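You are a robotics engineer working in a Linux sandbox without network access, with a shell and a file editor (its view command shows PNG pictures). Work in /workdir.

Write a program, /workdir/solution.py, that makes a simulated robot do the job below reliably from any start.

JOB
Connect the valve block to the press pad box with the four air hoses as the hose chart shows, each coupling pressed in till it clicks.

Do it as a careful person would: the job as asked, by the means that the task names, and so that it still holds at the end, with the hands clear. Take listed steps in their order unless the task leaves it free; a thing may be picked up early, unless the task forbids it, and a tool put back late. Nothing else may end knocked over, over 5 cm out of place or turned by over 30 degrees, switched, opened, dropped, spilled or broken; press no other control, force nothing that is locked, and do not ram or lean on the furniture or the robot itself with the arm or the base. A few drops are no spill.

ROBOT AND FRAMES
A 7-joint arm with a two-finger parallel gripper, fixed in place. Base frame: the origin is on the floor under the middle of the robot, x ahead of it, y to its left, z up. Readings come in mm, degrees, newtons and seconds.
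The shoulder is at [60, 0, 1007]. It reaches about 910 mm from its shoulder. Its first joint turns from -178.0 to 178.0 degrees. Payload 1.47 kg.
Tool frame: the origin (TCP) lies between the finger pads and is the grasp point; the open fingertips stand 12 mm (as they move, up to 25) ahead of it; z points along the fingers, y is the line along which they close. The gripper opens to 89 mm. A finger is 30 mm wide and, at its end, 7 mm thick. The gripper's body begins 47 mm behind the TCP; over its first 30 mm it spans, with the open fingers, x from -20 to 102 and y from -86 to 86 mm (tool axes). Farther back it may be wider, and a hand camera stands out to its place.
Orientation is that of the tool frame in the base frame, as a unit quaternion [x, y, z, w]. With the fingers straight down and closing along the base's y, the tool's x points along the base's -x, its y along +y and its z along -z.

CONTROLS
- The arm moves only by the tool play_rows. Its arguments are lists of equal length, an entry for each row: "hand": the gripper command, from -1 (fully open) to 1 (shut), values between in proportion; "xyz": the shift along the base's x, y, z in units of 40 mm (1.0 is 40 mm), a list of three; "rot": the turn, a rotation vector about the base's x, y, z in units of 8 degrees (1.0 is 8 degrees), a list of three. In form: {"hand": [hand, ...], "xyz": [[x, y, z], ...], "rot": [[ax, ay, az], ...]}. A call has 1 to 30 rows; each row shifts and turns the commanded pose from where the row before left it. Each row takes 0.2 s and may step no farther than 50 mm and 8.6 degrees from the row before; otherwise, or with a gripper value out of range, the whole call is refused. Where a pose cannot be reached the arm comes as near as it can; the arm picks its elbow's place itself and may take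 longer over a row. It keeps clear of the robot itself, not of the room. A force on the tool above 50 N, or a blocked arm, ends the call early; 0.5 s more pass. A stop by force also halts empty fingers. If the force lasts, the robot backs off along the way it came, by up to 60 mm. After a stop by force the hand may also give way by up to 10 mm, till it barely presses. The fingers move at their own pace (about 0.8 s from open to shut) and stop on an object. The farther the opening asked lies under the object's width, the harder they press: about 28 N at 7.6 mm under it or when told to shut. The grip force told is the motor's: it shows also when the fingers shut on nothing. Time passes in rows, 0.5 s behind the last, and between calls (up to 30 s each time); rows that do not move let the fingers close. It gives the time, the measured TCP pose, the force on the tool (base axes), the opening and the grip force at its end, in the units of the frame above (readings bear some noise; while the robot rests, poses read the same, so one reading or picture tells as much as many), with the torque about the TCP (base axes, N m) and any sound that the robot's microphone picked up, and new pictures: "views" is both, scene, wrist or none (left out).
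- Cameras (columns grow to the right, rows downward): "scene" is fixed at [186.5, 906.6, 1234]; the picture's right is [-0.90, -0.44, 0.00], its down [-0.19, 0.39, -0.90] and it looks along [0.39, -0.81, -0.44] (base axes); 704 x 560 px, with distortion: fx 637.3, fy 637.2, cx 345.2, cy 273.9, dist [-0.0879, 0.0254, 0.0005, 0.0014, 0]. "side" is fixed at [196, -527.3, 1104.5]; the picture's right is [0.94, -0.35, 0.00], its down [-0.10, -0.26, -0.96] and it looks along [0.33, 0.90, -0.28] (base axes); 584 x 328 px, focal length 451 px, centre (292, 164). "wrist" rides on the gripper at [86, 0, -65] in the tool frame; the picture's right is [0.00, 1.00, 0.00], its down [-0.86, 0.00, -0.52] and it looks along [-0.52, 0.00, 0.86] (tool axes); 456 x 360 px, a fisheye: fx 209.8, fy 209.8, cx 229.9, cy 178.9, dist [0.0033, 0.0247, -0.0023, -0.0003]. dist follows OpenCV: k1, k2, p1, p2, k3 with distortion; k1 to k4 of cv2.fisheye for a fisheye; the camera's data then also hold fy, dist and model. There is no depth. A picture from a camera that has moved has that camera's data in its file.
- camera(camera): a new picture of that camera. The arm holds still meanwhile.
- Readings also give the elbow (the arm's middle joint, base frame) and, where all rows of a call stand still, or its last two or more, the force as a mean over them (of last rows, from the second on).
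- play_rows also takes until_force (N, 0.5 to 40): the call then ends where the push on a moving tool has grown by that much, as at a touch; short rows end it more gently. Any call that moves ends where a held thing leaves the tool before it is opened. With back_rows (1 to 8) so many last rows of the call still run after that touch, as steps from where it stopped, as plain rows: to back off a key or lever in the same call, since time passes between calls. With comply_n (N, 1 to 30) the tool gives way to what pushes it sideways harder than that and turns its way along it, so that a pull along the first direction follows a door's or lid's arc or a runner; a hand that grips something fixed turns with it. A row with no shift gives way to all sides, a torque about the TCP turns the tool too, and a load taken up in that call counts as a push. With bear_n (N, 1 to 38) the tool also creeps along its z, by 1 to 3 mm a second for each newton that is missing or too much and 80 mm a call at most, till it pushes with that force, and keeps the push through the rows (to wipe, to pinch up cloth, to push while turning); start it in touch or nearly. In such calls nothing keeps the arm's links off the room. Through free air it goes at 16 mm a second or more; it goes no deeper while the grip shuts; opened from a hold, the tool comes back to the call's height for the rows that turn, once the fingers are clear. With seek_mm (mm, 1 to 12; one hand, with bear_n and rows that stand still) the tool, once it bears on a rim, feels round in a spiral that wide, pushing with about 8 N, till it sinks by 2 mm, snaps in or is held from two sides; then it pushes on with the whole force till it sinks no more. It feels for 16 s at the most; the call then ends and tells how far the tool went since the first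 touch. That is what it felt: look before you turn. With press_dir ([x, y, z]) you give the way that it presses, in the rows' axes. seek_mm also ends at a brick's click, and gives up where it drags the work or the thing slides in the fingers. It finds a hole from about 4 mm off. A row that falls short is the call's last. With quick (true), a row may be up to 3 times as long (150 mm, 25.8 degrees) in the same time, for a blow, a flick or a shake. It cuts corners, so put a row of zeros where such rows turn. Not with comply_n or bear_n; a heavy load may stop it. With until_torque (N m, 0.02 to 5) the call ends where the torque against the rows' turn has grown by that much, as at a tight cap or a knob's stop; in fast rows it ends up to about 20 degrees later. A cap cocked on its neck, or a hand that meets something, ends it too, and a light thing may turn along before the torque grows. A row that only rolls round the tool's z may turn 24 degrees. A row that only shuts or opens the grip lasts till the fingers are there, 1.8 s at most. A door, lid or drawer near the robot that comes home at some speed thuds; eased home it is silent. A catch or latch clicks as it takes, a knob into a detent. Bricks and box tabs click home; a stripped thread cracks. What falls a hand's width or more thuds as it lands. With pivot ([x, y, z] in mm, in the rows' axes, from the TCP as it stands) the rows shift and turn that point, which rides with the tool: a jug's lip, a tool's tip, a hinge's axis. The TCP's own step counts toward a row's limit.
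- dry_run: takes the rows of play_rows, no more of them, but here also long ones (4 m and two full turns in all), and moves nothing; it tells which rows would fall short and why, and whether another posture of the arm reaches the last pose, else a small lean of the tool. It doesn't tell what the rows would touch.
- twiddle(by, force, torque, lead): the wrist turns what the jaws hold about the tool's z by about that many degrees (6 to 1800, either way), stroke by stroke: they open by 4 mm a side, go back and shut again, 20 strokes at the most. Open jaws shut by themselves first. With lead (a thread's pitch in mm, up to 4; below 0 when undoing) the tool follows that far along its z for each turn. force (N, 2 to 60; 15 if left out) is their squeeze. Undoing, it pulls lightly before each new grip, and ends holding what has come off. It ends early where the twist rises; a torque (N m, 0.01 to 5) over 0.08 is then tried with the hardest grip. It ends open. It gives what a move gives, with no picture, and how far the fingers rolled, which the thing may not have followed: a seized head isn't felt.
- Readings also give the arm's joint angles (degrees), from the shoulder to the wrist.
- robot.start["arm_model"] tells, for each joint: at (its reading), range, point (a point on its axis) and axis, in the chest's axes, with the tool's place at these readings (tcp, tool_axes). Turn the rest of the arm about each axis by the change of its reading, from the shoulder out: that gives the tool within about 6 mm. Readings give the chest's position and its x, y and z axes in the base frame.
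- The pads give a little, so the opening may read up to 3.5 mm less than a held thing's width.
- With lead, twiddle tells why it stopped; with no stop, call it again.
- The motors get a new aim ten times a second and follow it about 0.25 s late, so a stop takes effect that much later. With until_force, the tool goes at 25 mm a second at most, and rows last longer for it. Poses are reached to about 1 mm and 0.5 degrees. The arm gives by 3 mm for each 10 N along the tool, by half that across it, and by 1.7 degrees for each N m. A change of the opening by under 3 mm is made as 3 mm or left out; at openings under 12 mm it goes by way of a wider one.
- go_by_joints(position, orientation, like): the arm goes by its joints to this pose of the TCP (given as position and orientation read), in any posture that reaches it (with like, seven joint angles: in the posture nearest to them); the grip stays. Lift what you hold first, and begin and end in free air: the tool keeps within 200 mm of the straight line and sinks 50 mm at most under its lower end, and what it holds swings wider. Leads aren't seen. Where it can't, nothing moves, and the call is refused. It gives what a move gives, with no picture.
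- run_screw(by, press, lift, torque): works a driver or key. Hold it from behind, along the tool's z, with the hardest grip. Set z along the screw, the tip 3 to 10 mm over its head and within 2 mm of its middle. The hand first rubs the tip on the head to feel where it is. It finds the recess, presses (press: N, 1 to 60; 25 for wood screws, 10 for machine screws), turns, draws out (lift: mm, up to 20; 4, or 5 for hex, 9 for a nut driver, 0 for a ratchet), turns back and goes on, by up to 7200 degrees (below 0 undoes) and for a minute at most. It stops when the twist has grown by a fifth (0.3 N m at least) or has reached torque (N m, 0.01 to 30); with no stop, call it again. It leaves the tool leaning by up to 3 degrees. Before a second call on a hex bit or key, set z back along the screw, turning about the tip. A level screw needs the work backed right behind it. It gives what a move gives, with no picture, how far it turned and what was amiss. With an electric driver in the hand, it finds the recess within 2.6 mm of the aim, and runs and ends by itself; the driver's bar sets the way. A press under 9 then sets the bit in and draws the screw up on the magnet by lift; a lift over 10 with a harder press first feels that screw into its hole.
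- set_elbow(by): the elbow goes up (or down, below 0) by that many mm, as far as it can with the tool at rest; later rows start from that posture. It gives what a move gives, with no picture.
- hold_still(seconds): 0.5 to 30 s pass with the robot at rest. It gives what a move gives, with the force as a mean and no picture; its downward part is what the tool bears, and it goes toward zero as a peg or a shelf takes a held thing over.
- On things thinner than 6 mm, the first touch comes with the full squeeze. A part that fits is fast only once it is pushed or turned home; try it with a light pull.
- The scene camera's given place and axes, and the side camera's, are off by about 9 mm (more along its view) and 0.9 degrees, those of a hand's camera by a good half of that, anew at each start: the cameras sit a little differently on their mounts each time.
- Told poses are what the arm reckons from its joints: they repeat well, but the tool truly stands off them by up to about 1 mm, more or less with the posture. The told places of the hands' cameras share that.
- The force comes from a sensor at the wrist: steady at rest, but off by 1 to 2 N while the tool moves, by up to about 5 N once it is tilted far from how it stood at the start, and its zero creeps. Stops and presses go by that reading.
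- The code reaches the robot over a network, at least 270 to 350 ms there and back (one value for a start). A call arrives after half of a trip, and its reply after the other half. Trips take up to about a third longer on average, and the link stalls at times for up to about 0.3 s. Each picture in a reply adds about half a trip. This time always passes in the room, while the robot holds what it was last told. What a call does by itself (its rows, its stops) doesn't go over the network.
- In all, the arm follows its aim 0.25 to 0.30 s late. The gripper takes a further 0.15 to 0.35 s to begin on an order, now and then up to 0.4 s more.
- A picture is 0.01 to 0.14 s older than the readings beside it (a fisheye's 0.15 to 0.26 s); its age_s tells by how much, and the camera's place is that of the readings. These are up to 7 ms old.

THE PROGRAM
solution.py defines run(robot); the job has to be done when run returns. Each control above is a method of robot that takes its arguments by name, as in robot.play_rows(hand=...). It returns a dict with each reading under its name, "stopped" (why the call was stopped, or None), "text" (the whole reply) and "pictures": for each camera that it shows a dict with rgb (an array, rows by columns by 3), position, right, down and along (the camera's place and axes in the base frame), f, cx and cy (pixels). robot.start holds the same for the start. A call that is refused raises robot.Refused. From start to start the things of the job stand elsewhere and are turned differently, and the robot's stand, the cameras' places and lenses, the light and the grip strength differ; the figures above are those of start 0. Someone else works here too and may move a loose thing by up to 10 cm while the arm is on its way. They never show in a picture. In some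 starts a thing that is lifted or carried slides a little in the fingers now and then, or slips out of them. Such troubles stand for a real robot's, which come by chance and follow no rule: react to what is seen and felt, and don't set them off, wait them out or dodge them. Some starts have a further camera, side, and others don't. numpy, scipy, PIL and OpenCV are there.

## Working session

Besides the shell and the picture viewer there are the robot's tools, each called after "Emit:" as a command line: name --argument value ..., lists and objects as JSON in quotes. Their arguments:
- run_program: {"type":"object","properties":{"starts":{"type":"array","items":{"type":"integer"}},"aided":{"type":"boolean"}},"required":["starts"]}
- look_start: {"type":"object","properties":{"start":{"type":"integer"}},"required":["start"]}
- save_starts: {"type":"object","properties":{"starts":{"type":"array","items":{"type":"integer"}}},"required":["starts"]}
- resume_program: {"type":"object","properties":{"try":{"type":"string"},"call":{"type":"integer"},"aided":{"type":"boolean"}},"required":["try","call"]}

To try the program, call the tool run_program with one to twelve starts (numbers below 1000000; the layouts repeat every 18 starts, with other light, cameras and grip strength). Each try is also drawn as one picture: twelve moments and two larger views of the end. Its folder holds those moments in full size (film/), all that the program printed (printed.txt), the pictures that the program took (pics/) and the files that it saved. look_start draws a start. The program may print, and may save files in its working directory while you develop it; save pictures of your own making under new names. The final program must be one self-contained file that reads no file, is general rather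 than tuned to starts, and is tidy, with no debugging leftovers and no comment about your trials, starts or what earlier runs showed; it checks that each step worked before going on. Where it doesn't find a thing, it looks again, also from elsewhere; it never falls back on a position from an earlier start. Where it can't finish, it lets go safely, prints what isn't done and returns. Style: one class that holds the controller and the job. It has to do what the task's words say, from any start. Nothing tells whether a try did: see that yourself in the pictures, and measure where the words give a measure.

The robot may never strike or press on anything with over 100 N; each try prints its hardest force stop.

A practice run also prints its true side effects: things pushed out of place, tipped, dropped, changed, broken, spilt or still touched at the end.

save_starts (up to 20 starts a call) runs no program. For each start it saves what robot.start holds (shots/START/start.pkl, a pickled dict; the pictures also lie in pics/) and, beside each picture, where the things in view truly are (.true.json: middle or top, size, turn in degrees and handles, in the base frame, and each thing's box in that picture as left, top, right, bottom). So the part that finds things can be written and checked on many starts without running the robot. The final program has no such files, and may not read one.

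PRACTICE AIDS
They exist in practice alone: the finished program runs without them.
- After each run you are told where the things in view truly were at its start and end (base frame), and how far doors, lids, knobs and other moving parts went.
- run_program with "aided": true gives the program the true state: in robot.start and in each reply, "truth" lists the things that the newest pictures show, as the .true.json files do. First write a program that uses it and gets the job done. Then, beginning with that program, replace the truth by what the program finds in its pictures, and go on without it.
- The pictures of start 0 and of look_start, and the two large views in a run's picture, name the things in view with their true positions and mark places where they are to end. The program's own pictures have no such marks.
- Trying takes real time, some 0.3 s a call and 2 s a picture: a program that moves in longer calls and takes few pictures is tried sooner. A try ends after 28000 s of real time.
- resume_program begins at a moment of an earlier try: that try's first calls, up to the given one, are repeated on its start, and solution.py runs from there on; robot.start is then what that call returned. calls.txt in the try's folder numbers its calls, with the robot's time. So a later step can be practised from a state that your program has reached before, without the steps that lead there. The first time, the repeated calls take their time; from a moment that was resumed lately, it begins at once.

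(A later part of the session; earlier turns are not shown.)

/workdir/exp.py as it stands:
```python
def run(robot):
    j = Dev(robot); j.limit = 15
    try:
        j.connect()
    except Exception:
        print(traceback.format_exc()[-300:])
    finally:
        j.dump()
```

```bash
cd /workdir && ls && wc -l src/*.py dev.py exp.py && cat src/00_head.py src/10_arm.py src/15_room.py
```

```text
base.py
build.sh
data
dev.py
ed.py
exp.py
geo.py
kin.py
mock.py
mont.py
nt.sh
off.py
old
pics
runs
s4.py
scenes.py
shots
show.py
solution.py
src
start0
t1.py
t10.py
t11.py
t12.py
t13.py
t2.py
t3.py
t4.py
t5.py
t6.py
t7.py
t8.py
t9.py
v
   91 src/00_head.py
  147 src/10_arm.py
   52 src/15_room.py
   33 src/20_cam.py
  136 src/30_ports.py
  181 src/40_see.py
  171 src/50_pick.py
  237 src/60_plug.py
  106 src/70_job.py
   41 dev.py
    8 exp.py
 1203 total
"""Connects the valve block to the press pad box with the four air hoses of the hose chart."""
import itertools

import cv2
import numpy as np
from scipy import ndimage
from scipy.optimize import least_squares
from scipy.spatial import cKDTree
from scipy.spatial.transform import Rotation

UP = np.array([0.0, 0.0, 1.0])

# The hose chart, and the ports' labels from left to right as one faces the boxes.
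CHART = {"red": ("1", "WAIST"), "blue": ("2", "HEEL"), "yellow": ("3", "TOE"), "black": ("4", "BALL")}
COLOURS = tuple(CHART)
HOSE_AT = {label: colour for colour, labels in CHART.items() for label in labels}
VALVES = ("1", "2", "3", "4")
CUSHIONS = ("HEEL", "WAIST", "BALL", "TOE")

# Nominal sizes in mm. The scale of the parts at hand is measured from the ports' pitch.
VALVE_PITCH, CUSHION_PITCH, PORT_HEIGHT = 51.9, 67.3, 38.4
NIPPLE_END, NUT_END, SLEEVE_END, BOOT_END = 12.0, -8.5, -30.0, -37.0  # along a coupling, from its seat
NIPPLE_RADIUS, NUT_RADIUS, SLEEVE_RADIUS, BOOT_RADIUS = 3.2, 7.0, 7.55, 4.3
SNAG_FORCE = 4.0
SEAT_LEAD = 3.5
JOINT_GIVE = 1.0e-6  # radians for each N mm
HAND_GIVE = np.array([0.1, 0.1, 0.25])  # mm for each N
PITCHES = ((158, 0.0), (151, 0.3), (165, 0.5), (140, 0.8))
TUG_PITCHES = ((180, 0.0), (0, 0.0), (155, 0.1), (25, 0.1), (130, 0.4), (50, 0.4))
CLEAR_MARKS = {"red": 0.56, "blue": 0.44, "yellow": 0.64, "black": 0.56}
OUTLOOKS = ((((230, 240), (175, 80), (235, -80), (180, -240)), 230, (29, 18)),
            (((260, 220), (100, 90), (260, -60), (100, -200)), 330, (8, 22)))
BENCH_SEARCH_HEIGHT = 768.0
CHART_SETBACK, CHART_HEIGHT = 120.0, 285.0

# Each box's case and what stands on it: opposite corners, measured back, left and up from the middle of its ports.
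BOX_BLOCKS = {VALVES: np.array([[(-19, -111, -60), (78, 111, 0)], [(38, -97, -10), (74, 97, 14)]], float),
              CUSHIONS: np.array([[(-22, -145, -60), (118, 145, 0)], [(18, -128, -10), (108, 128, 12)]], float)}

# The gripper's body, the block on its back, the camera and its strut: opposite corners in tool axes.
BODY_BLOCKS = np.array([[(-23, -50, -85), (32, 50, -47)], [(-32, -50, -130), (36, 50, -85)],
                        [(-38, -46, -250), (38, 46, -130)], [(-55, -17, -123), (-30, 17, -87)],
                        [(76, -15, -102), (111, 15, -68)], [(38, -6, -130), (58, 6, -112)],
                        [(58, -6, -118), (78, 6, -98)]], float)


def unit(v):
    v = np.asarray(v, float)
    return v / np.linalg.norm(v, axis=-1, keepdims=True)


def ramp(values, low, high):
    """0 at low, 1 at high, in proportion between them."""
    return np.clip((values - np.float32(low)) / (high - low), 0, 1)


def level(heading):
    """The level unit vector at this heading (degrees)."""
    return np.array([np.cos(np.radians(heading)), np.sin(np.radians(heading)), 0.0])


def heading_of(v):
    return np.degrees(np.arctan2(v[1], v[0]))


def tool_frame(heading, lean):
    """Tool axes with the camera's side toward the heading and the fingers leaning that way from straight down."""
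    c, s = np.cos(np.radians(lean)), np.sin(np.radians(lean))
    x, z = c * level(heading) + s * UP, s * level(heading) - c * UP
    return np.column_stack([x, np.cross(z, x), z])


class HoseJob:
    def __init__(self, robot):
        self.robot = robot
        self.arm = {key: np.array(value, float) for key, value in robot.start["arm_model"].items()}
        self.chest = np.array(robot.start["chest position"])
        self.hand = -1.0
        self.mount_error = np.zeros(6)
        self.ports = {}
        self.bench = None
        self.grey = np.full(3, 140, np.float32)
        self.seated = {}
        self.doubtful = []
        self.pressed_again = set()
        self.clicked = False
        self.tare = np.zeros(3)
        self.failures = []
        self.random = np.random.default_rng(0)
        self.read(robot.start)

    # ------------------------------------------------------------------ kinematics

    def forward(self, joints):
        """Tool places, tool axes, joint points and joint axes for an array of postures."""
        turn, shift = np.tile(np.eye(3), (len(joints), 1, 1)), np.tile(self.chest, (len(joints), 1))
        points, axes = [], []
        for i, (point, axis) in enumerate(zip(self.arm["point"], unit(self.arm["axis"]))):
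            points.append(turn @ point + shift)
            axes.append(turn @ axis)
            turn = turn @ Rotation.from_rotvec(np.radians(joints[:, i:i + 1] - self.arm["at"][i]) * axis).as_matrix()
            shift = points[-1] - turn @ point
        return turn @ self.arm["tcp"] + shift, turn @ self.arm["tool_axes"].T, np.stack(points, 1), np.stack(axes, 1)

    def strain(self, joints):
        """How awkward postures are: near the joints' stops, or with the elbow swung far aside."""
        room = np.minimum(joints - self.arm["range"][:, 0], self.arm["range"][:, 1] - joints)
        twist = joints[..., [2, 4, 6]] / np.array([90.0, 220.0, 220.0])
        return 3 * (np.clip(1 - room / 45, 0, None) ** 2).sum(-1) + (twist ** 2).sum(-1)

    def inverse(self, place, axes, joints, rounds=40, ease=0.15):
        """Postures near the given ones that reach the pose, and by how many mm each misses it."""
        joints = np.array(joints, float).reshape(-1, 7)
        for left in range(rounds, 0, -1):
            at, frame, points, pivots = self.forward(joints)
            miss = np.c_[(place - at) / 300, Rotation.from_matrix(axes @ frame.transpose(0, 2, 1)).as_rotvec()]
            rows = np.concatenate([np.cross(pivots, at[:, None] - points) / 300, pivots], 2)
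            jacobian = rows.transpose(0, 2, 1)
            step = (rows @ np.linalg.solve(jacobian @ rows + 1e-3 * np.eye(6), miss[..., None]))[..., 0]
            if ease and left > 4:
                slope = self.strain(joints[:, None] + np.eye(7)) - self.strain(joints[:, None] - np.eye(7))
                free = np.linalg.svd(jacobian)[2][:, -1]
                step -= free * np.clip(7 * (free * slope).sum(1, keepdims=True), -ease, ease)
            step *= np.minimum(1, 0.5 / (np.abs(step).max(1, keepdims=True) + 1e-9))
            joints = np.clip(joints + np.degrees(step), self.arm["range"][:, 0] + 2, self.arm["range"][:, 1] - 2)
        return joints, 300 * np.linalg.norm(miss, axis=1)

    def postures(self, place, axes):
        """The distinct postures that reach a pose, the easiest first."""
        azimuth = heading_of(place - self.chest - self.arm["point"][0])
        seeds = [[azimuth - 0.6 * elbow, 45, elbow, 100, *wrist] for elbow, *wrist
                 in itertools.product((-50, 0, 50), (-90, 0, 90), (-30, 60), (-110, 0, 110))]
        joints, miss = self.inverse(place, axes, seeds)
        found = []
        for posture in sorted(joints[miss < 1], key=self.strain):
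            if all(np.abs(posture - other).max() > 30 for other in found):
                found.append(posture)
        return np.array(found).reshape(-1, 7)

    # ------------------------------------------------------------------ motion

    def read(self, reply):
        self.reply = reply
        self.place = np.array(reply["position"], float)
        self.axes = Rotation.from_quat(reply["orientation"]).as_matrix()
        self.joints = np.array(reply["joint angles"], float)
        self.force = np.array(reply["force"], float)
        self.gap = reply["finger_gap"]
        self.clicked |= any(sound in str(reply.get("heard")) for sound in ("snap", "click"))
        return reply

    def settle(self, seconds=0.5):
        return self.read(self.robot.hold_still(seconds=seconds))

    def play(self, shifts, turns=None, **options):
        """Plays rows given as shifts in mm and turns in degrees. Gives why they were stopped, if they were."""
        shifts = np.array(shifts, float) / 40
        turns = np.zeros_like(shifts) if turns is None else np.array(turns) / 8
        for part in np.array_split(np.arange(len(shifts)), (len(shifts) + 29) // 30):
            reply = self.read(self.robot.play_rows(hand=[self.hand] * len(part), xyz=shifts[part].tolist(),
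                                                   rot=turns[part].tolist(), **options))
            if reply["stopped"]:
                break
        return reply["stopped"]

    def glide(self, place, axes=None, step=30.0, **options):
        """Moves the tool along a straight line, by so many mm a row. Tells whether nothing stopped it."""
        shift = np.asarray(place, float) - self.place
        turn = np.zeros(3) if axes is None else Rotation.from_matrix(axes @ self.axes.T).as_rotvec(degrees=True)
        count = int(np.ceil(max(1, np.linalg.norm(shift) / step, np.linalg.norm(turn) / 7)))
        return not self.play([shift / count] * count, [turn / count] * count, **options)

    def ease(self, place, axes=None):
        """Glides slowly, and only as long as nothing holds the hand back."""
        done = self.glide(place, axes, step=15, until_force=SNAG_FORCE)
        if not done: self.note("HELD BACK", place - self.place, self.force, self.reply["stopped"][:70])
        return done

    def raised(self, height):
        """The tool's place, lifted to at least this height over the bench."""
        return np.r_[self.place[:2], max(self.place[2], self.bench + height)]

    def hop(self, joints):
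        """Goes by the joints to this posture. Tells whether it did."""
        place, axes, _, _ = self.forward(joints[None])
        try:
            return not self.read(self.robot.go_by_joints(position=place[0].tolist(), like=joints.tolist(),
                                                         orientation=Rotation.from_matrix(axes[0]).as_quat().tolist()))["stopped"]
        except self.robot.Refused:
            self.note("refused", joints)
            return False

    def creep(self, joints):
        """Eases the tool along the way that it would take by the joints. Tells whether it got to the posture."""
        def rows(count):
            places, axes, _, _ = self.forward(np.linspace(self.joints, joints, count + 1))
            turns = Rotation.from_matrix(axes[1:] @ axes[:-1].transpose(0, 2, 1)).as_rotvec(degrees=True)
            return np.diff(places, axis=0), turns

        longest = np.linalg.norm(rows(50), axis=-1).max(1) / [15, 4]
        stopped = self.play(*rows(int(50 * longest.max()) + 1), until_force=SNAG_FORCE)
        if stopped or np.abs(joints - self.joints).max() > 25: self.note("CREEP", joints - self.joints, self.force, stopped and stopped[:70])
        if stopped and "force" in stopped:
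            return False
        return (stopped or np.abs(joints - self.joints).max() > 25) and self.hop(joints) or not stopped

    def grip(self, gap):
        """Opens the fingers to this gap; 0 shuts them."""
        self.hand = float(np.clip(1 - gap / 44.4, -1, 1))
        self.play(np.zeros((2, 3)))

    def swing_is_free(self, start, goal):
        """Whether the hand stays as clear of the bench on a way by the joints as it is at the way's ends."""
        places, axes, _, _ = self.forward(np.linspace(start, goal, 25))
        room = self.clearance(self.hull(places, axes, self.gap)).min(1)
        astray = np.linalg.norm(places - np.linspace(places[0], places[-1], 25), axis=1).max()
        return room.min() > min(room[0], room[-1], 130) - 15 and astray < 170 and \
            places[:, 2].min() > places[[0, -1], 2].min() - 40

    def route(self, start, goal, depth=2):
        """Postures to go through by the joints, so that the hand keeps clear of the bench."""
        if not depth or self.swing_is_free(start, goal):
            return [goal]
        places, axes, _, _ = self.forward(np.linspace(start, goal, 3))
        place = (places[0] + places[2]) / 2
        place[2] = max(places[0, 2], places[2, 2]) + 20
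        middle = self.inverse(place, tool_frame(heading_of(axes[1][:, 1]) + 90, 0), (start + goal) / 2, 20, 0.05)[0][0]
        return self.route(start, middle, depth - 1) + self.route(middle, goal, depth - 1)

    def travel(self, place, axes, posture=None, laden=False):
        """Takes the hand through free air to a pose. Tells whether it got there."""
        options = self.postures(place, axes) if posture is None else self.inverse(place, axes, posture, 12, 0)[0]
        if not len(options):
            return False
        goal = min(options, key=lambda joints: self.strain(joints) + np.abs(joints - self.joints).max() / 200)
        arrived = all(not laden and self.hop(joints) or self.creep(joints) for joints in self.route(self.joints, goal))
        return arrived and np.linalg.norm(self.place - place) < 15

    # ------------------------------------------------------------------ shapes of the hand and the bench

    @staticmethod
    def finger_blocks(gap):
        """Opposite corners, in tool axes, of the blocks that make up the fingers, the pads first."""
        inner = gap / 2
        tip = np.sqrt(55.0 ** 2 - (inner - 9) ** 2) - 30
        blocks = np.array([[(-15, inner, tip - 40), (15, inner + 7, tip)],
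                           [(-9, inner, tip - 42), (9, inner + 13, tip - 8)],
                           [(-14, inner, tip - 72), (14, inner + 20, tip - 42)],
                           [(-8, inner + 20, tip - 72), (8, inner + 36, tip - 54)],
                           [(-7, inner + 36, tip - 88), (7, inner + 49, tip - 66)]])
        return np.stack([blocks, blocks * [1, -1, 1]], 1).reshape(-1, 2, 3)

    @staticmethod
    def block_points(blocks, pitch):
        """Points on the faces of blocks."""
        points = []
        for low, high in blocks:
            counts = [int(abs(b - a) / pitch) + 2 for a, b in zip(low, high)]
            share = np.stack(np.meshgrid(*[np.linspace(0, 1, count) for count in counts]), -1).reshape(-1, 3)
            points.append(low + (high - low) * share[(share % 1 == 0).any(1)])
        return np.vstack(points)

    def hull(self, places, axes, gap):
        """Points on the hand for an array of tool poses."""
        points = self.block_points(np.vstack([self.finger_blocks(gap), BODY_BLOCKS]), 16)
        return places[:, None] + points @ axes.transpose(0, 2, 1)

    def box_frame(self, labels):
        """The middle of a box's row of ports, and axes that point to its back, its left and up."""
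        left = unit(self.ports[labels[0]] - self.ports[labels[3]])
        return np.mean([self.ports[label] for label in labels], 0), np.column_stack([np.cross(left, UP), left, UP])

    def fixture_distance(self, points):
        """The distance of points from the two boxes and the chart behind them, below 0 inside."""
        behind, height = (self.middle - points) @ level(self.facing), points[..., 2] - self.bench
        distance = np.maximum(0.94 * (CHART_SETBACK - behind) + 0.34 * height, height - CHART_HEIGHT)
        for labels, blocks in BOX_BLOCKS.items():
            middle, axes = self.box_frame(labels)
            local = (points - middle) @ axes
            for low, high in blocks * self.scale:
                out = np.maximum(low - local, local - high)
                distance = np.minimum(distance, np.linalg.norm(np.maximum(out, 0), axis=-1) + np.minimum(out.max(-1), 0))
        return distance

    def clearance(self, points):
        """The distance of points from everything rigid."""
        if self.bench is None:
            return points[..., 2] - BENCH_SEARCH_HEIGHT - 100
        return np.minimum(self.fixture_distance(points), points[..., 2] - self.bench)
```

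```bash
cd /workdir && cat src/20_cam.py src/30_ports.py src/40_see.py
```

```text
    # ------------------------------------------------------------------ the hand camera

    def look(self):
        """A picture of the hand camera, taken at rest."""
        self.settle()
        view = dict(self.robot.camera(camera="wrist")["pictures"]["wrist"])
        told = np.column_stack([view["right"], view["down"], view["along"]])
        view.update(told=Rotation.from_matrix(told).as_matrix(), place=self.place, axes=self.axes, gap=self.gap)
        return view

    def camera_pose(self, view):
        """The camera's place and axes, corrected for how it sits on its mount."""
        turn = Rotation.from_rotvec(self.mount_error[3:], degrees=True).as_matrix()
        return view["position"] + view["told"] @ self.mount_error[:3], view["told"] @ turn

    def project(self, view, points):
        """Where points of the base frame show in a picture (column, row)."""
        eye, axes = self.camera_pose(view)
        local = (points - eye) @ axes
        radius = np.hypot(local[..., 0], local[..., 1]) + 1e-9
        angle = np.minimum(np.arctan2(radius, local[..., 2]), 1.6)
        bent = angle * np.polyval(np.r_[view["dist"][::-1], 1.0], angle ** 2) / radius
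        return local[..., :2] * bent[..., None] * [view["f"], view["fy"]] + [view["cx"], view["cy"]]

    def sample(self, view, image, points, blend=cv2.INTER_LINEAR):
        """The values of an image of this view at a 2D array of points."""
        return cv2.remap(image, self.project(view, points).astype(np.float32), None, blend)

    @staticmethod
    def view_place(target, axes, distance):
        """The tool's place from which the camera sees the target just clear of the fingers."""
        return target - axes @ (np.array([86.0, 0.0, -64.0]) + distance * unit([-0.31, 0.0, 0.95]))

    # ------------------------------------------------------------------ ports

    def ring_scores(self, view, centre, reach, pitch=1.0):
        """A level grid round the centre, and how much each point looks like a brass ring with a dark hole."""
        offsets = np.meshgrid(*[np.arange(-r, r + pitch, pitch) for r in reach], 0.0, indexing="ij")
        grid = centre + np.stack(offsets, -1)[:, :, 0]
        red, green, blue = cv2.split(self.sample(view, view["rgb"].astype(np.float32), grid, cv2.INTER_CUBIC))
        tone = np.dstack([(red + green + blue) * 0.2, red - blue, red - green])
        span = int(13 / pitch)
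        radius = pitch * np.hypot(*np.mgrid[-span:span + 1, -span:span + 1])
        zones = [(zone / zone.sum()).astype(np.float32)
                 for zone in (radius < 2.5, abs(radius - 6.5) < 1.5, abs(radius - 11.75) < 1.25)]
        hole, ring, ground = [cv2.filter2D(tone, -1, zone) for zone in zones]
        ring_spread, ground_spread = [cv2.filter2D((tone ** 2).sum(-1), -1, zone) - (mean ** 2).sum(-1)
                                      for zone, mean in zip(zones[1:], (ring, ground))]
        inner = (ring - hole)[..., 0] + 0.5 * (ring - hole)[..., 1]
        outer = np.maximum((ring - ground)[..., 1], 0) + 0.5 * np.maximum((ring - ground)[..., 0], 0)
        return grid, np.sqrt(np.maximum(inner, 0) * outer / (ring_spread + 0.3 * ground_spread + 16))

    def ring_centre(self, view, guess, reach):
        """The middle of the ring near the guess, at its height, or None if no ring shows there."""
        grid, scores = self.ring_scores(view, guess, (reach + 13, reach + 13))
        grid, scores = grid[13:-13, 13:-13], scores[13:-13, 13:-13]
        if scores.max() < 1.8:
            return None
        rough = grid[np.unravel_index(scores.argmax(), scores.shape)]
        offsets = np.dstack([*np.mgrid[-11:11.1:0.5, -11:11.1:0.5], np.zeros((45, 45))])
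        inside = np.linalg.norm(offsets, axis=-1) < 11
        colours = self.sample(view, view["rgb"].astype(np.float32), rough + offsets, cv2.INTER_CUBIC)[inside]

        def misfit(x):
            radius = np.linalg.norm(offsets[inside][:, :2] - x[:2], axis=1)
            zones = np.c_[np.ones_like(radius), np.tanh((radius[:, None] - x[2:4]) / x[4])]
            return (zones @ np.linalg.lstsq(zones, colours, rcond=None)[0] - colours).ravel()

        fit = least_squares(misfit, [0.0, 0.0, 3.7, 9.0, 0.8], bounds=([-3, -3, 2, 7, 0.2], [3, 3, 5.5, 11, 3]))
        return rough + [*fit.x[:2], 0.0]

    def port_rows(self, view):
        """The rows of four evenly spaced rings in a picture, labelled by their pitch, from left to right."""
        grid, scores = self.ring_scores(view, np.r_[view["place"][:2] + [60, 0], BENCH_SEARCH_HEIGHT], (260, 520))
        peaks = (scores == ndimage.maximum_filter(scores, 15)) & (scores > 1.2)
        rings, marks = grid[peaks], scores[peaks]
        best = {}
        for left, right in itertools.permutations(rings, 2):
            gaps = np.linalg.norm(np.linspace(left, right, 4)[:, None] - rings, axis=-1)
            if left[1] < right[1] or gaps.min(1).max() > 3.5:
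                continue
            for labels, pitch in ((VALVES, VALVE_PITCH), (CUSHIONS, CUSHION_PITCH)):
                mark = marks[gaps.argmin(1)].sum()
                if abs(np.linalg.norm(left - right) / 3 / pitch - 1) < 0.115 and mark > best.get(labels, (7,))[0]:
                    best[labels] = mark, rings[gaps.argmin(1)]
        return {label: ring for labels, (_, row) in best.items() for label, ring in zip(labels, row)}

    def adjust(self, sightings):
        """Fits the ports' places and the camera's seat on its mount to all sightings of the ports."""
        def misfit(x):
            self.mount_error = x[:6]
            for labels, row in ((VALVES, x[6:15]), (CUSHIONS, x[15:24])):
                self.ports.update({label: np.r_[row[2 * i:2 * i + 2], row[8]] for i, label in enumerate(labels)})
            errors = [self.project(view, self.ports[label]) - pixel for view, label, pixel in sightings]
            return np.r_[np.ravel(errors) / 0.3, x[:3] / 5, x[3:6] / 0.6, (x[6:] - guess[6:]) / 30]

        guess = np.concatenate([self.mount_error] + [
            np.r_[np.ravel([self.ports[label][:2] for label in labels]), self.ports[labels[0]][2]]
            for labels in (VALVES, CUSHIONS)])
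        misfit(least_squares(misfit, guess, loss="soft_l1", f_scale=2.0).x)

    def sight_ports(self, view, reach):
        eye, _ = self.camera_pose(view)
        steep = [label for label, port in self.ports.items() if unit(eye - port)[2] > 0.45]
        rings = [(label, self.ring_centre(view, self.ports[label], reach)) for label in steep]
        return [(view, label, self.project(view, ring)) for label, ring in rings if ring is not None]

    def measure_bench(self):
        """Derives the parts' scale, the bench's height and the way the boxes face from the ports."""
        spans = [np.linalg.norm(self.ports[labels[0]] - self.ports[labels[3]]) for labels in (VALVES, CUSHIONS)]
        self.scale = sum(spans) / 3 / (VALVE_PITCH + CUSHION_PITCH)
        self.middle = np.mean(list(self.ports.values()), 0)
        self.bench = self.middle[2] - PORT_HEIGHT * self.scale
        self.facing = heading_of(np.cross(UP, self.ports[VALVES[0]] - self.ports[CUSHIONS[3]])) % 360

    def survey(self):
        """Finds the eight ports and calibrates the hand camera on them."""
        views = []
        for x, y, heading in ((560, 170, 170), (540, 380, 180), (580, -30, 160), (470, 250, 170), (620, 100, 200)):
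            if self.travel(np.array([x, y, 1020.0]), tool_frame(heading, 0)):
                views.append(self.look())
                self.ports = {**self.port_rows(views[-1]), **self.ports}
            if len(self.ports) == 8:
                break
        else:
            raise RuntimeError("the ports of the two boxes were not found")
        sightings = [sighting for view in views for sighting in self.sight_ports(view, 16)]
        self.measure_bench()
        for labels, turn, lean, distance in ((CUSHIONS, -90, 40, 210), (VALVES, -90, 20, 200), (VALVES, -20, -25, 200),
                                             (CUSHIONS, 20, -25, 200), (CUSHIONS, 90, 20, 200), (VALVES, 90, 25, 200)):
            axes = tool_frame(self.facing + turn, lean)
            if self.travel(self.view_place(self.box_frame(labels)[0], axes, distance), axes):
                views.append(self.look())
                sightings += self.sight_ports(views[-1], 18)
                self.adjust(sightings)
                self.measure_bench()

    def follow_box(self, labels, views):
        """Finds a box anew by the rings of its empty ports. Gives the labels of the rings that show."""
        middle, axes = self.box_frame(labels)
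        ports = np.array([self.ports[label] for label in labels])
        others = np.array([port for label, port in self.ports.items() if label not in labels])
        rings = []
        for view in sorted(views, key=lambda view: np.linalg.norm(view["position"] - middle)):
            grid, scores = self.ring_scores(view, middle, (160, 240))
            for peak in grid[(scores == ndimage.maximum_filter(scores, 15)) & (scores > 1.8)]:
                fresh = np.linalg.norm(np.vstack([others, *rings]) - peak, axis=1).min() > 20
                if fresh and unit(view["position"] - peak)[2] > 0.55:
                    ring = self.ring_centre(view, peak, 2)
                    rings += [] if ring is None else [ring]
        if not rings:
            return []
        tree, empty = cKDTree(rings), np.array([label not in self.seated for label in labels])
        turns = Rotation.from_rotvec(np.outer(np.arange(-30, 30.1, 0.5), UP), degrees=True).as_matrix()
        guesses = np.vstack([ports[None]] + [ring + (ports - port) @ turns for ring in rings for port in ports[empty]])
        moved = np.linalg.norm(guesses - ports, axis=-1).mean(1)
        merits = ramp(tree.query(guesses[:, empty])[0], 6, 1).sum(1) - moved / 160 - (moved > 115)
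        for i in np.flatnonzero(~empty):
            traits = self.coupling_traits(views, HOSE_AT[labels[i]], guesses[:, i], np.tile(-UP, (len(guesses), 1)), 1.6)
            merits += ramp(traits.mean(1), 0.25, 0.5)
        best = guesses[merits.argmax()]
        gaps, nearest = tree.query(best)
        seen = (gaps < 4) & empty
        self.note("box", labels[0], len(rings), (gaps < 4).astype(int), round(merits.max(), 1), (best - ports).mean(0))
        if seen.any():
            best = best + (tree.data[nearest] - best)[seen].mean(0)
            self.ports.update(zip(labels, np.where(seen[:, None], tree.data[nearest], best)))
        return [label for label, gap in zip(labels, gaps) if gap < 4]

    # ------------------------------------------------------------------ colours

    def bench_points(self, front, left, height):
        """Points given by how far they lie before and left of the middle of the ports, and over the bench."""
        local = np.stack(np.broadcast_arrays(front, left, height), -1)
        return np.r_[self.middle[:2], self.bench] + local @ np.array([level(self.facing), level(self.facing - 90), UP])

    def bench_axes(self, points):
        """How far points lie before and left of the middle of the ports, and over the bench."""
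        return (points - np.r_[self.middle[:2], self.bench]) @ np.array([level(self.facing), level(self.facing - 90), UP]).T

    def open_field(self, view, margin=2):
        """1 where a picture shows the room, 0 where the hand or the rim of the lens hides it."""
        height, width = view["rgb"].shape[:2]
        rows, columns = np.mgrid[:height, :width]
        hidden = (np.hypot(columns - view["cx"], rows - view["cy"]) > 1.09 * view["f"]).astype(np.uint8)
        for block in (*self.finger_blocks(view["gap"]), BODY_BLOCKS[0]):
            pixels = self.project(view, view["place"] + self.block_points([block], 12) @ view["axes"].T)
            cv2.fillConvexPoly(hidden, cv2.convexHull(np.round(pixels).astype(np.int32)), 1)
        return 1 - cv2.dilate(hidden, np.ones((2 * margin + 1,) * 2, np.uint8)).astype(np.float32)

    def classify(self, view):
        """Adds to a view how much each pixel has each hose's colour. Brass counts as yellow."""
        view["open"] = self.open_field(view)
        spots = self.bench_points(*np.mgrid[50:220:6, -360:360:6], 0)
        greys = self.sample(view, view["rgb"], spots)[self.sample(view, view["open"], spots) > 0.9]
        self.grey = np.median(greys, 0).astype(np.float32) if len(greys) > 300 else self.grey
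        colour = view["rgb"].astype(np.float32) / self.grey
        hue, _, value = cv2.split(cv2.cvtColor(colour, cv2.COLOR_RGB2HSV))
        tint = (value - colour.min(-1)) / (value + 0.15)
        vivid = ramp(tint, 0.12, 0.48)
        red = vivid * ramp(abs((hue + 180) % 360 - 180), 26, 16)
        blue = vivid * ramp(abs(hue - 218), 45, 25)
        yellow = vivid * ramp(abs(hue - 45), 27, 17)
        glint = ramp(value / (cv2.medianBlur(view["rgb"][..., 0], 21) / self.grey[0] + 1e-3), 1.08, 1.2) * ramp(value, 1.05, 1.15)
        glint *= ramp(cv2.blur(yellow, (9, 9)), 0.04, 0.12) * np.maximum(ramp(tint, 0.04, 0.12), ramp(view["rgb"][..., 0], 225, 245))
        green = ramp(colour[..., 1] - colour[..., ::2].max(-1), 0.03, 0.07)
        size = int(40 * view["f"] / (self.camera_pose(view)[0][2] - self.bench)) | 1
        ground = cv2.morphologyEx(np.minimum(cv2.blur(value, (3, 3)), 1), cv2.MORPH_CLOSE, np.ones((size, size), np.uint8))
        dark = ramp(value / (ground + 1e-3), 0.8, 0.55)
        black = dark * ramp(tint, 0.3, 0.17) * (1 - green)
        view["classes"] = np.dstack([red, blue, np.maximum(yellow, glint * (1 - red)), black, dark]).astype(np.float32)
        solid = (view["classes"][..., :4] > 0.5).astype(np.uint8)
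        broad = cv2.morphologyEx(solid, cv2.MORPH_OPEN, cv2.getStructuringElement(cv2.MORPH_ELLIPSE, (size, size)))
        view["slender"] = solid > cv2.dilate(broad, np.ones((7, 7), np.uint8))
        return view

    def in_sight(self, view, points):
        """1 for the points that neither the hand nor a box hides in a view."""
        rays = self.camera_pose(view)[0] - points
        rise = np.clip((self.middle[2] - 2 - points[..., 2]) / np.maximum(rays[..., 2], 1), 0, 1)
        return self.sample(view, view["open"], points) * (self.fixture_distance(points + rays * rise[..., None]) > 0)

    def hose_cloud(self, views, points):
        """Those of the points that show in one hose's colour in all views, and the colours' numbers."""
        points = points.reshape(-1, 3)
        votes, alive = np.zeros((len(points), 4), np.uint8), np.ones((len(points), 4), bool)
        for view in views:
            columns, rows = np.round(self.project(view, points)).astype(int).T
            framed = (rows >= 0) & (rows < view["open"].shape[0]) & (columns >= 0) & (columns < view["open"].shape[1])
            rows, columns = rows * framed, columns * framed
            seen = framed & (view["open"][rows, columns] > 0)
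            low = np.flatnonzero(seen & (points[:, 2] < self.middle[2]) & ((points - self.middle) @ level(self.facing) < 70))
            for part in np.array_split(low, len(low) // 30000 + 1) if len(low) else ():
                seen[part] = self.in_sight(view, points[None, part])[0] > 0
            votes += view["slender"][rows, columns] & seen[:, None]
            keep = ~seen | (view["classes"][..., :4].sum(-1) > 0.4)[rows, columns]
            points, votes = points[keep], votes[keep]
        keep = (votes.max(1) >= max(2, len(views) - 1 - (len(views) > 4))) & (self.fixture_distance(points) > 1.5)
        return points[keep], votes[keep].argmax(1)

    # ------------------------------------------------------------------ couplings

    @staticmethod
    def coupling_marks():
        """Spots on and beside a coupling, and what a picture shows there.

        Each is (trait, place along, place across, radius of the part, step along, step across, class, weight).
        The steps are in edge widths. Class 0 is the hose's own colour, 1 brass and 2 anything dark.
        """
        marks = []

        def edge(trait, along, across, radius, outward, kind, weight):
            marks.append((trait, along, across, radius, -outward[0], -outward[1], kind, weight))
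            marks.append((trait, along, across, radius, *outward, kind, -weight))

        for side in (-1, 1):
            for along in (-11, -16, -22, -27):
                marks.append((0, along, 3.5 * side, SLEEVE_RADIUS, 0, 0, 0, 1 / 8))
                edge(1, along, SLEEVE_RADIUS * side, 0, (0, side), 0, 1 / 8)
            marks += [(2, NUT_END / 2, across * side, NUT_RADIUS, 0, 0, 1, 1 / 4) for across in (1.5, 5)]
            edge(3, NUT_END / 2, NUT_RADIUS * side, 0, (0, side), 1, 1 / 4)
            edge(3, 0, 5.6 * side, NUT_RADIUS, (1, 0), 1, 1 / 4)
            for along in (5, 9):
                edge(4, along, NIPPLE_RADIUS * side, 0, (0, side), 1, 1 / 5)
            edge(5, SLEEVE_END + 1.5, 6.3 * side, SLEEVE_RADIUS, (-1, 0), 0, 1 / 2)
            marks.append((6, SLEEVE_END - 4.5, 1.5 * side, BOOT_RADIUS, 0, 0, 2, 1 / 2))
            for across in (1.5, 5):
                marks.append((7, NUT_END, across * side, SLEEVE_RADIUS, -1, 0, 0, 1 / 8))
                marks.append((7, NUT_END, across * side, SLEEVE_RADIUS, 1, 0, 1, 1 / 8))
        edge(4, NIPPLE_END, 0, 0, (1, 0), 1, 1 / 5)
        for beyond in (5, 9, 13):
            marks += [(8, BOOT_END - beyond, 0, 0, 0, 0, 0, 1 / 3), (8, NIPPLE_END + beyond, 0, 0, 0, 0, 0, -1 / 4)]
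        return np.array(marks).T

    def coupling_traits(self, views, colour, seats, axes, edge):
        """How well each trait of a coupling shows in the views, from 0 to 1, for an array of poses."""
        trait, along, across, radius, step_along, step_across, kind, weight = self.coupling_marks()
        channel = np.array([COLOURS.index(colour), COLOURS.index("yellow"), len(COLOURS)])[kind.astype(int)]
        bulge = self.scale * np.sqrt(np.maximum(radius ** 2 - across ** 2, 0))
        shoulder = np.where(np.isin(trait, (3, 5)), np.sign(along - NUT_END), 0)
        member = trait[:, None] == np.arange(9)
        total = shown = 0
        for view in views:
            rays = self.camera_pose(view)[0] - seats + 12 * axes
            width = edge * np.linalg.norm(rays, axis=1, keepdims=True) / view["f"]
            sides = unit(np.cross(axes, rays))
            # Where a shoulder faces the camera, the far side of its rim makes the outline.
            toward = np.where((rays * axes).sum(1, keepdims=True) * shoulder > 0, -bulge, bulge)
            points = (seats[:, None] + (self.scale * along + width * step_along)[..., None] * axes[:, None]
                      + (self.scale * across + width * step_across)[..., None] * sides[:, None]
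                      + toward[..., None] * np.cross(sides, axes)[:, None])
            pixels = self.project(view, points).astype(np.float32)
            seen = cv2.remap(view["open"], pixels, None, cv2.INTER_LINEAR)
            values = cv2.remap(view["classes"], pixels, None, cv2.INTER_LINEAR)[:, np.arange(len(channel)), channel]
            total = total + ((seen * values + (1 - seen) * 0.35 * (weight > 0)) * weight) @ member / width
            shown = shown + 1 / width
        return total / shown

    def fit_coupling(self, views, colour, seat, axis, spread=(3.0, 0.2)):
        """The pose near the given one that explains the views best, as a coupling record."""
        state = np.r_[seat - 12 * axis, axis]
        cloud = self.random.normal(size=(160, 6)) * np.repeat(spread, 3)
        for edge in np.linspace(2.0, 1.1, 12):
            trials = state + cloud
            axes = unit(trials[:, 3:])
            marks = self.coupling_traits(views, colour, trials[:, :3] + 12 * axes, axes, edge).mean(1)
            best = np.c_[trials[:, :3], axes][np.argsort(-marks)[:16]]
            cloud = self.random.normal(size=(160, 16)) @ (best - state) / 4.2
            state = best.mean(0)
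        axis = unit(state[3:])
        seat = state[:3] + 12 * axis
        traits = self.coupling_traits(views, colour, seat[None], axis[None], 1.5)[0]
        if abs(state[2] - self.bench - SLEEVE_RADIUS) < spread[0] + 1 and abs(axis[2]) < spread[1]:
            axis = unit(axis * [1, 1, 0.3])
            seat = np.r_[state[:2], self.bench + self.scale * SLEEVE_RADIUS + 0.2] + 12 * axis
        return {"colour": colour, "seat": seat, "axis": axis, "mark": traits.mean(), "traits": traits}

    def find_couplings(self, views, cloud, colour):
        """The couplings of one colour in a cloud of hose points, the clearest first."""
        points = cloud[0][cloud[1] == COLOURS.index(colour)]
        if not len(points):
            return []
        bulk = cKDTree(points).query_ball_point(points, 9.0, return_length=True)
        bulk *= 1 + 4 * (cKDTree(cloud[0][cloud[1] == COLOURS.index("yellow")]).query(points)[0] < 17)
        turns = np.arange(150)
        rise = 1 - (2 * turns + 1) / len(turns)
        axes = np.c_[np.sqrt(1 - rise ** 2)[:, None] * np.c_[np.cos(2.4 * turns), np.sin(2.4 * turns)], rise]
        guesses = []
        while bulk.max() >= 12 and len(guesses) < 60:
            centre = points[bulk.argmax()]
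            bulk[np.linalg.norm(points - centre, axis=1) < 7] = 0
            near = [view for view in views if self.in_sight(view, centre[None, None] + 4 * UP)[0, 0] > 0.5]
            if len(near) > 1:
                seats = centre - (NUT_END + SLEEVE_END) / 2 * axes
                marks = self.coupling_traits(near, colour, seats, axes, 2.0).mean(1)
                guesses.append((marks.max(), near, seats[marks.argmax()], axes[marks.argmax()]))
        tried, found = [], []
        for _, near, seat, axis in sorted(guesses, key=lambda guess: -guess[0]):
            if len(tried) < 6 and all(np.linalg.norm(seat - 19 * axis - self.sleeve(other)) > 13 for other in tried):
                fits = [self.fit_coupling(near, colour, *pose) for pose in ((seat, axis), (seat + SLEEVE_END * axis, -axis))]
                tried.append(max(fits, key=lambda coupling: coupling["mark"]))
        for coupling in sorted(tried, key=lambda coupling: -coupling["mark"]):
            if all(np.linalg.norm(self.sleeve(coupling) - self.sleeve(other)) > 12 for other in found):
                found.append(coupling)
        return found

    def sleeve(self, coupling):
        """The middle of a coupling's sleeve."""
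        return coupling["seat"] + self.scale * (NUT_END + SLEEVE_END) / 2 * coupling["axis"]
```

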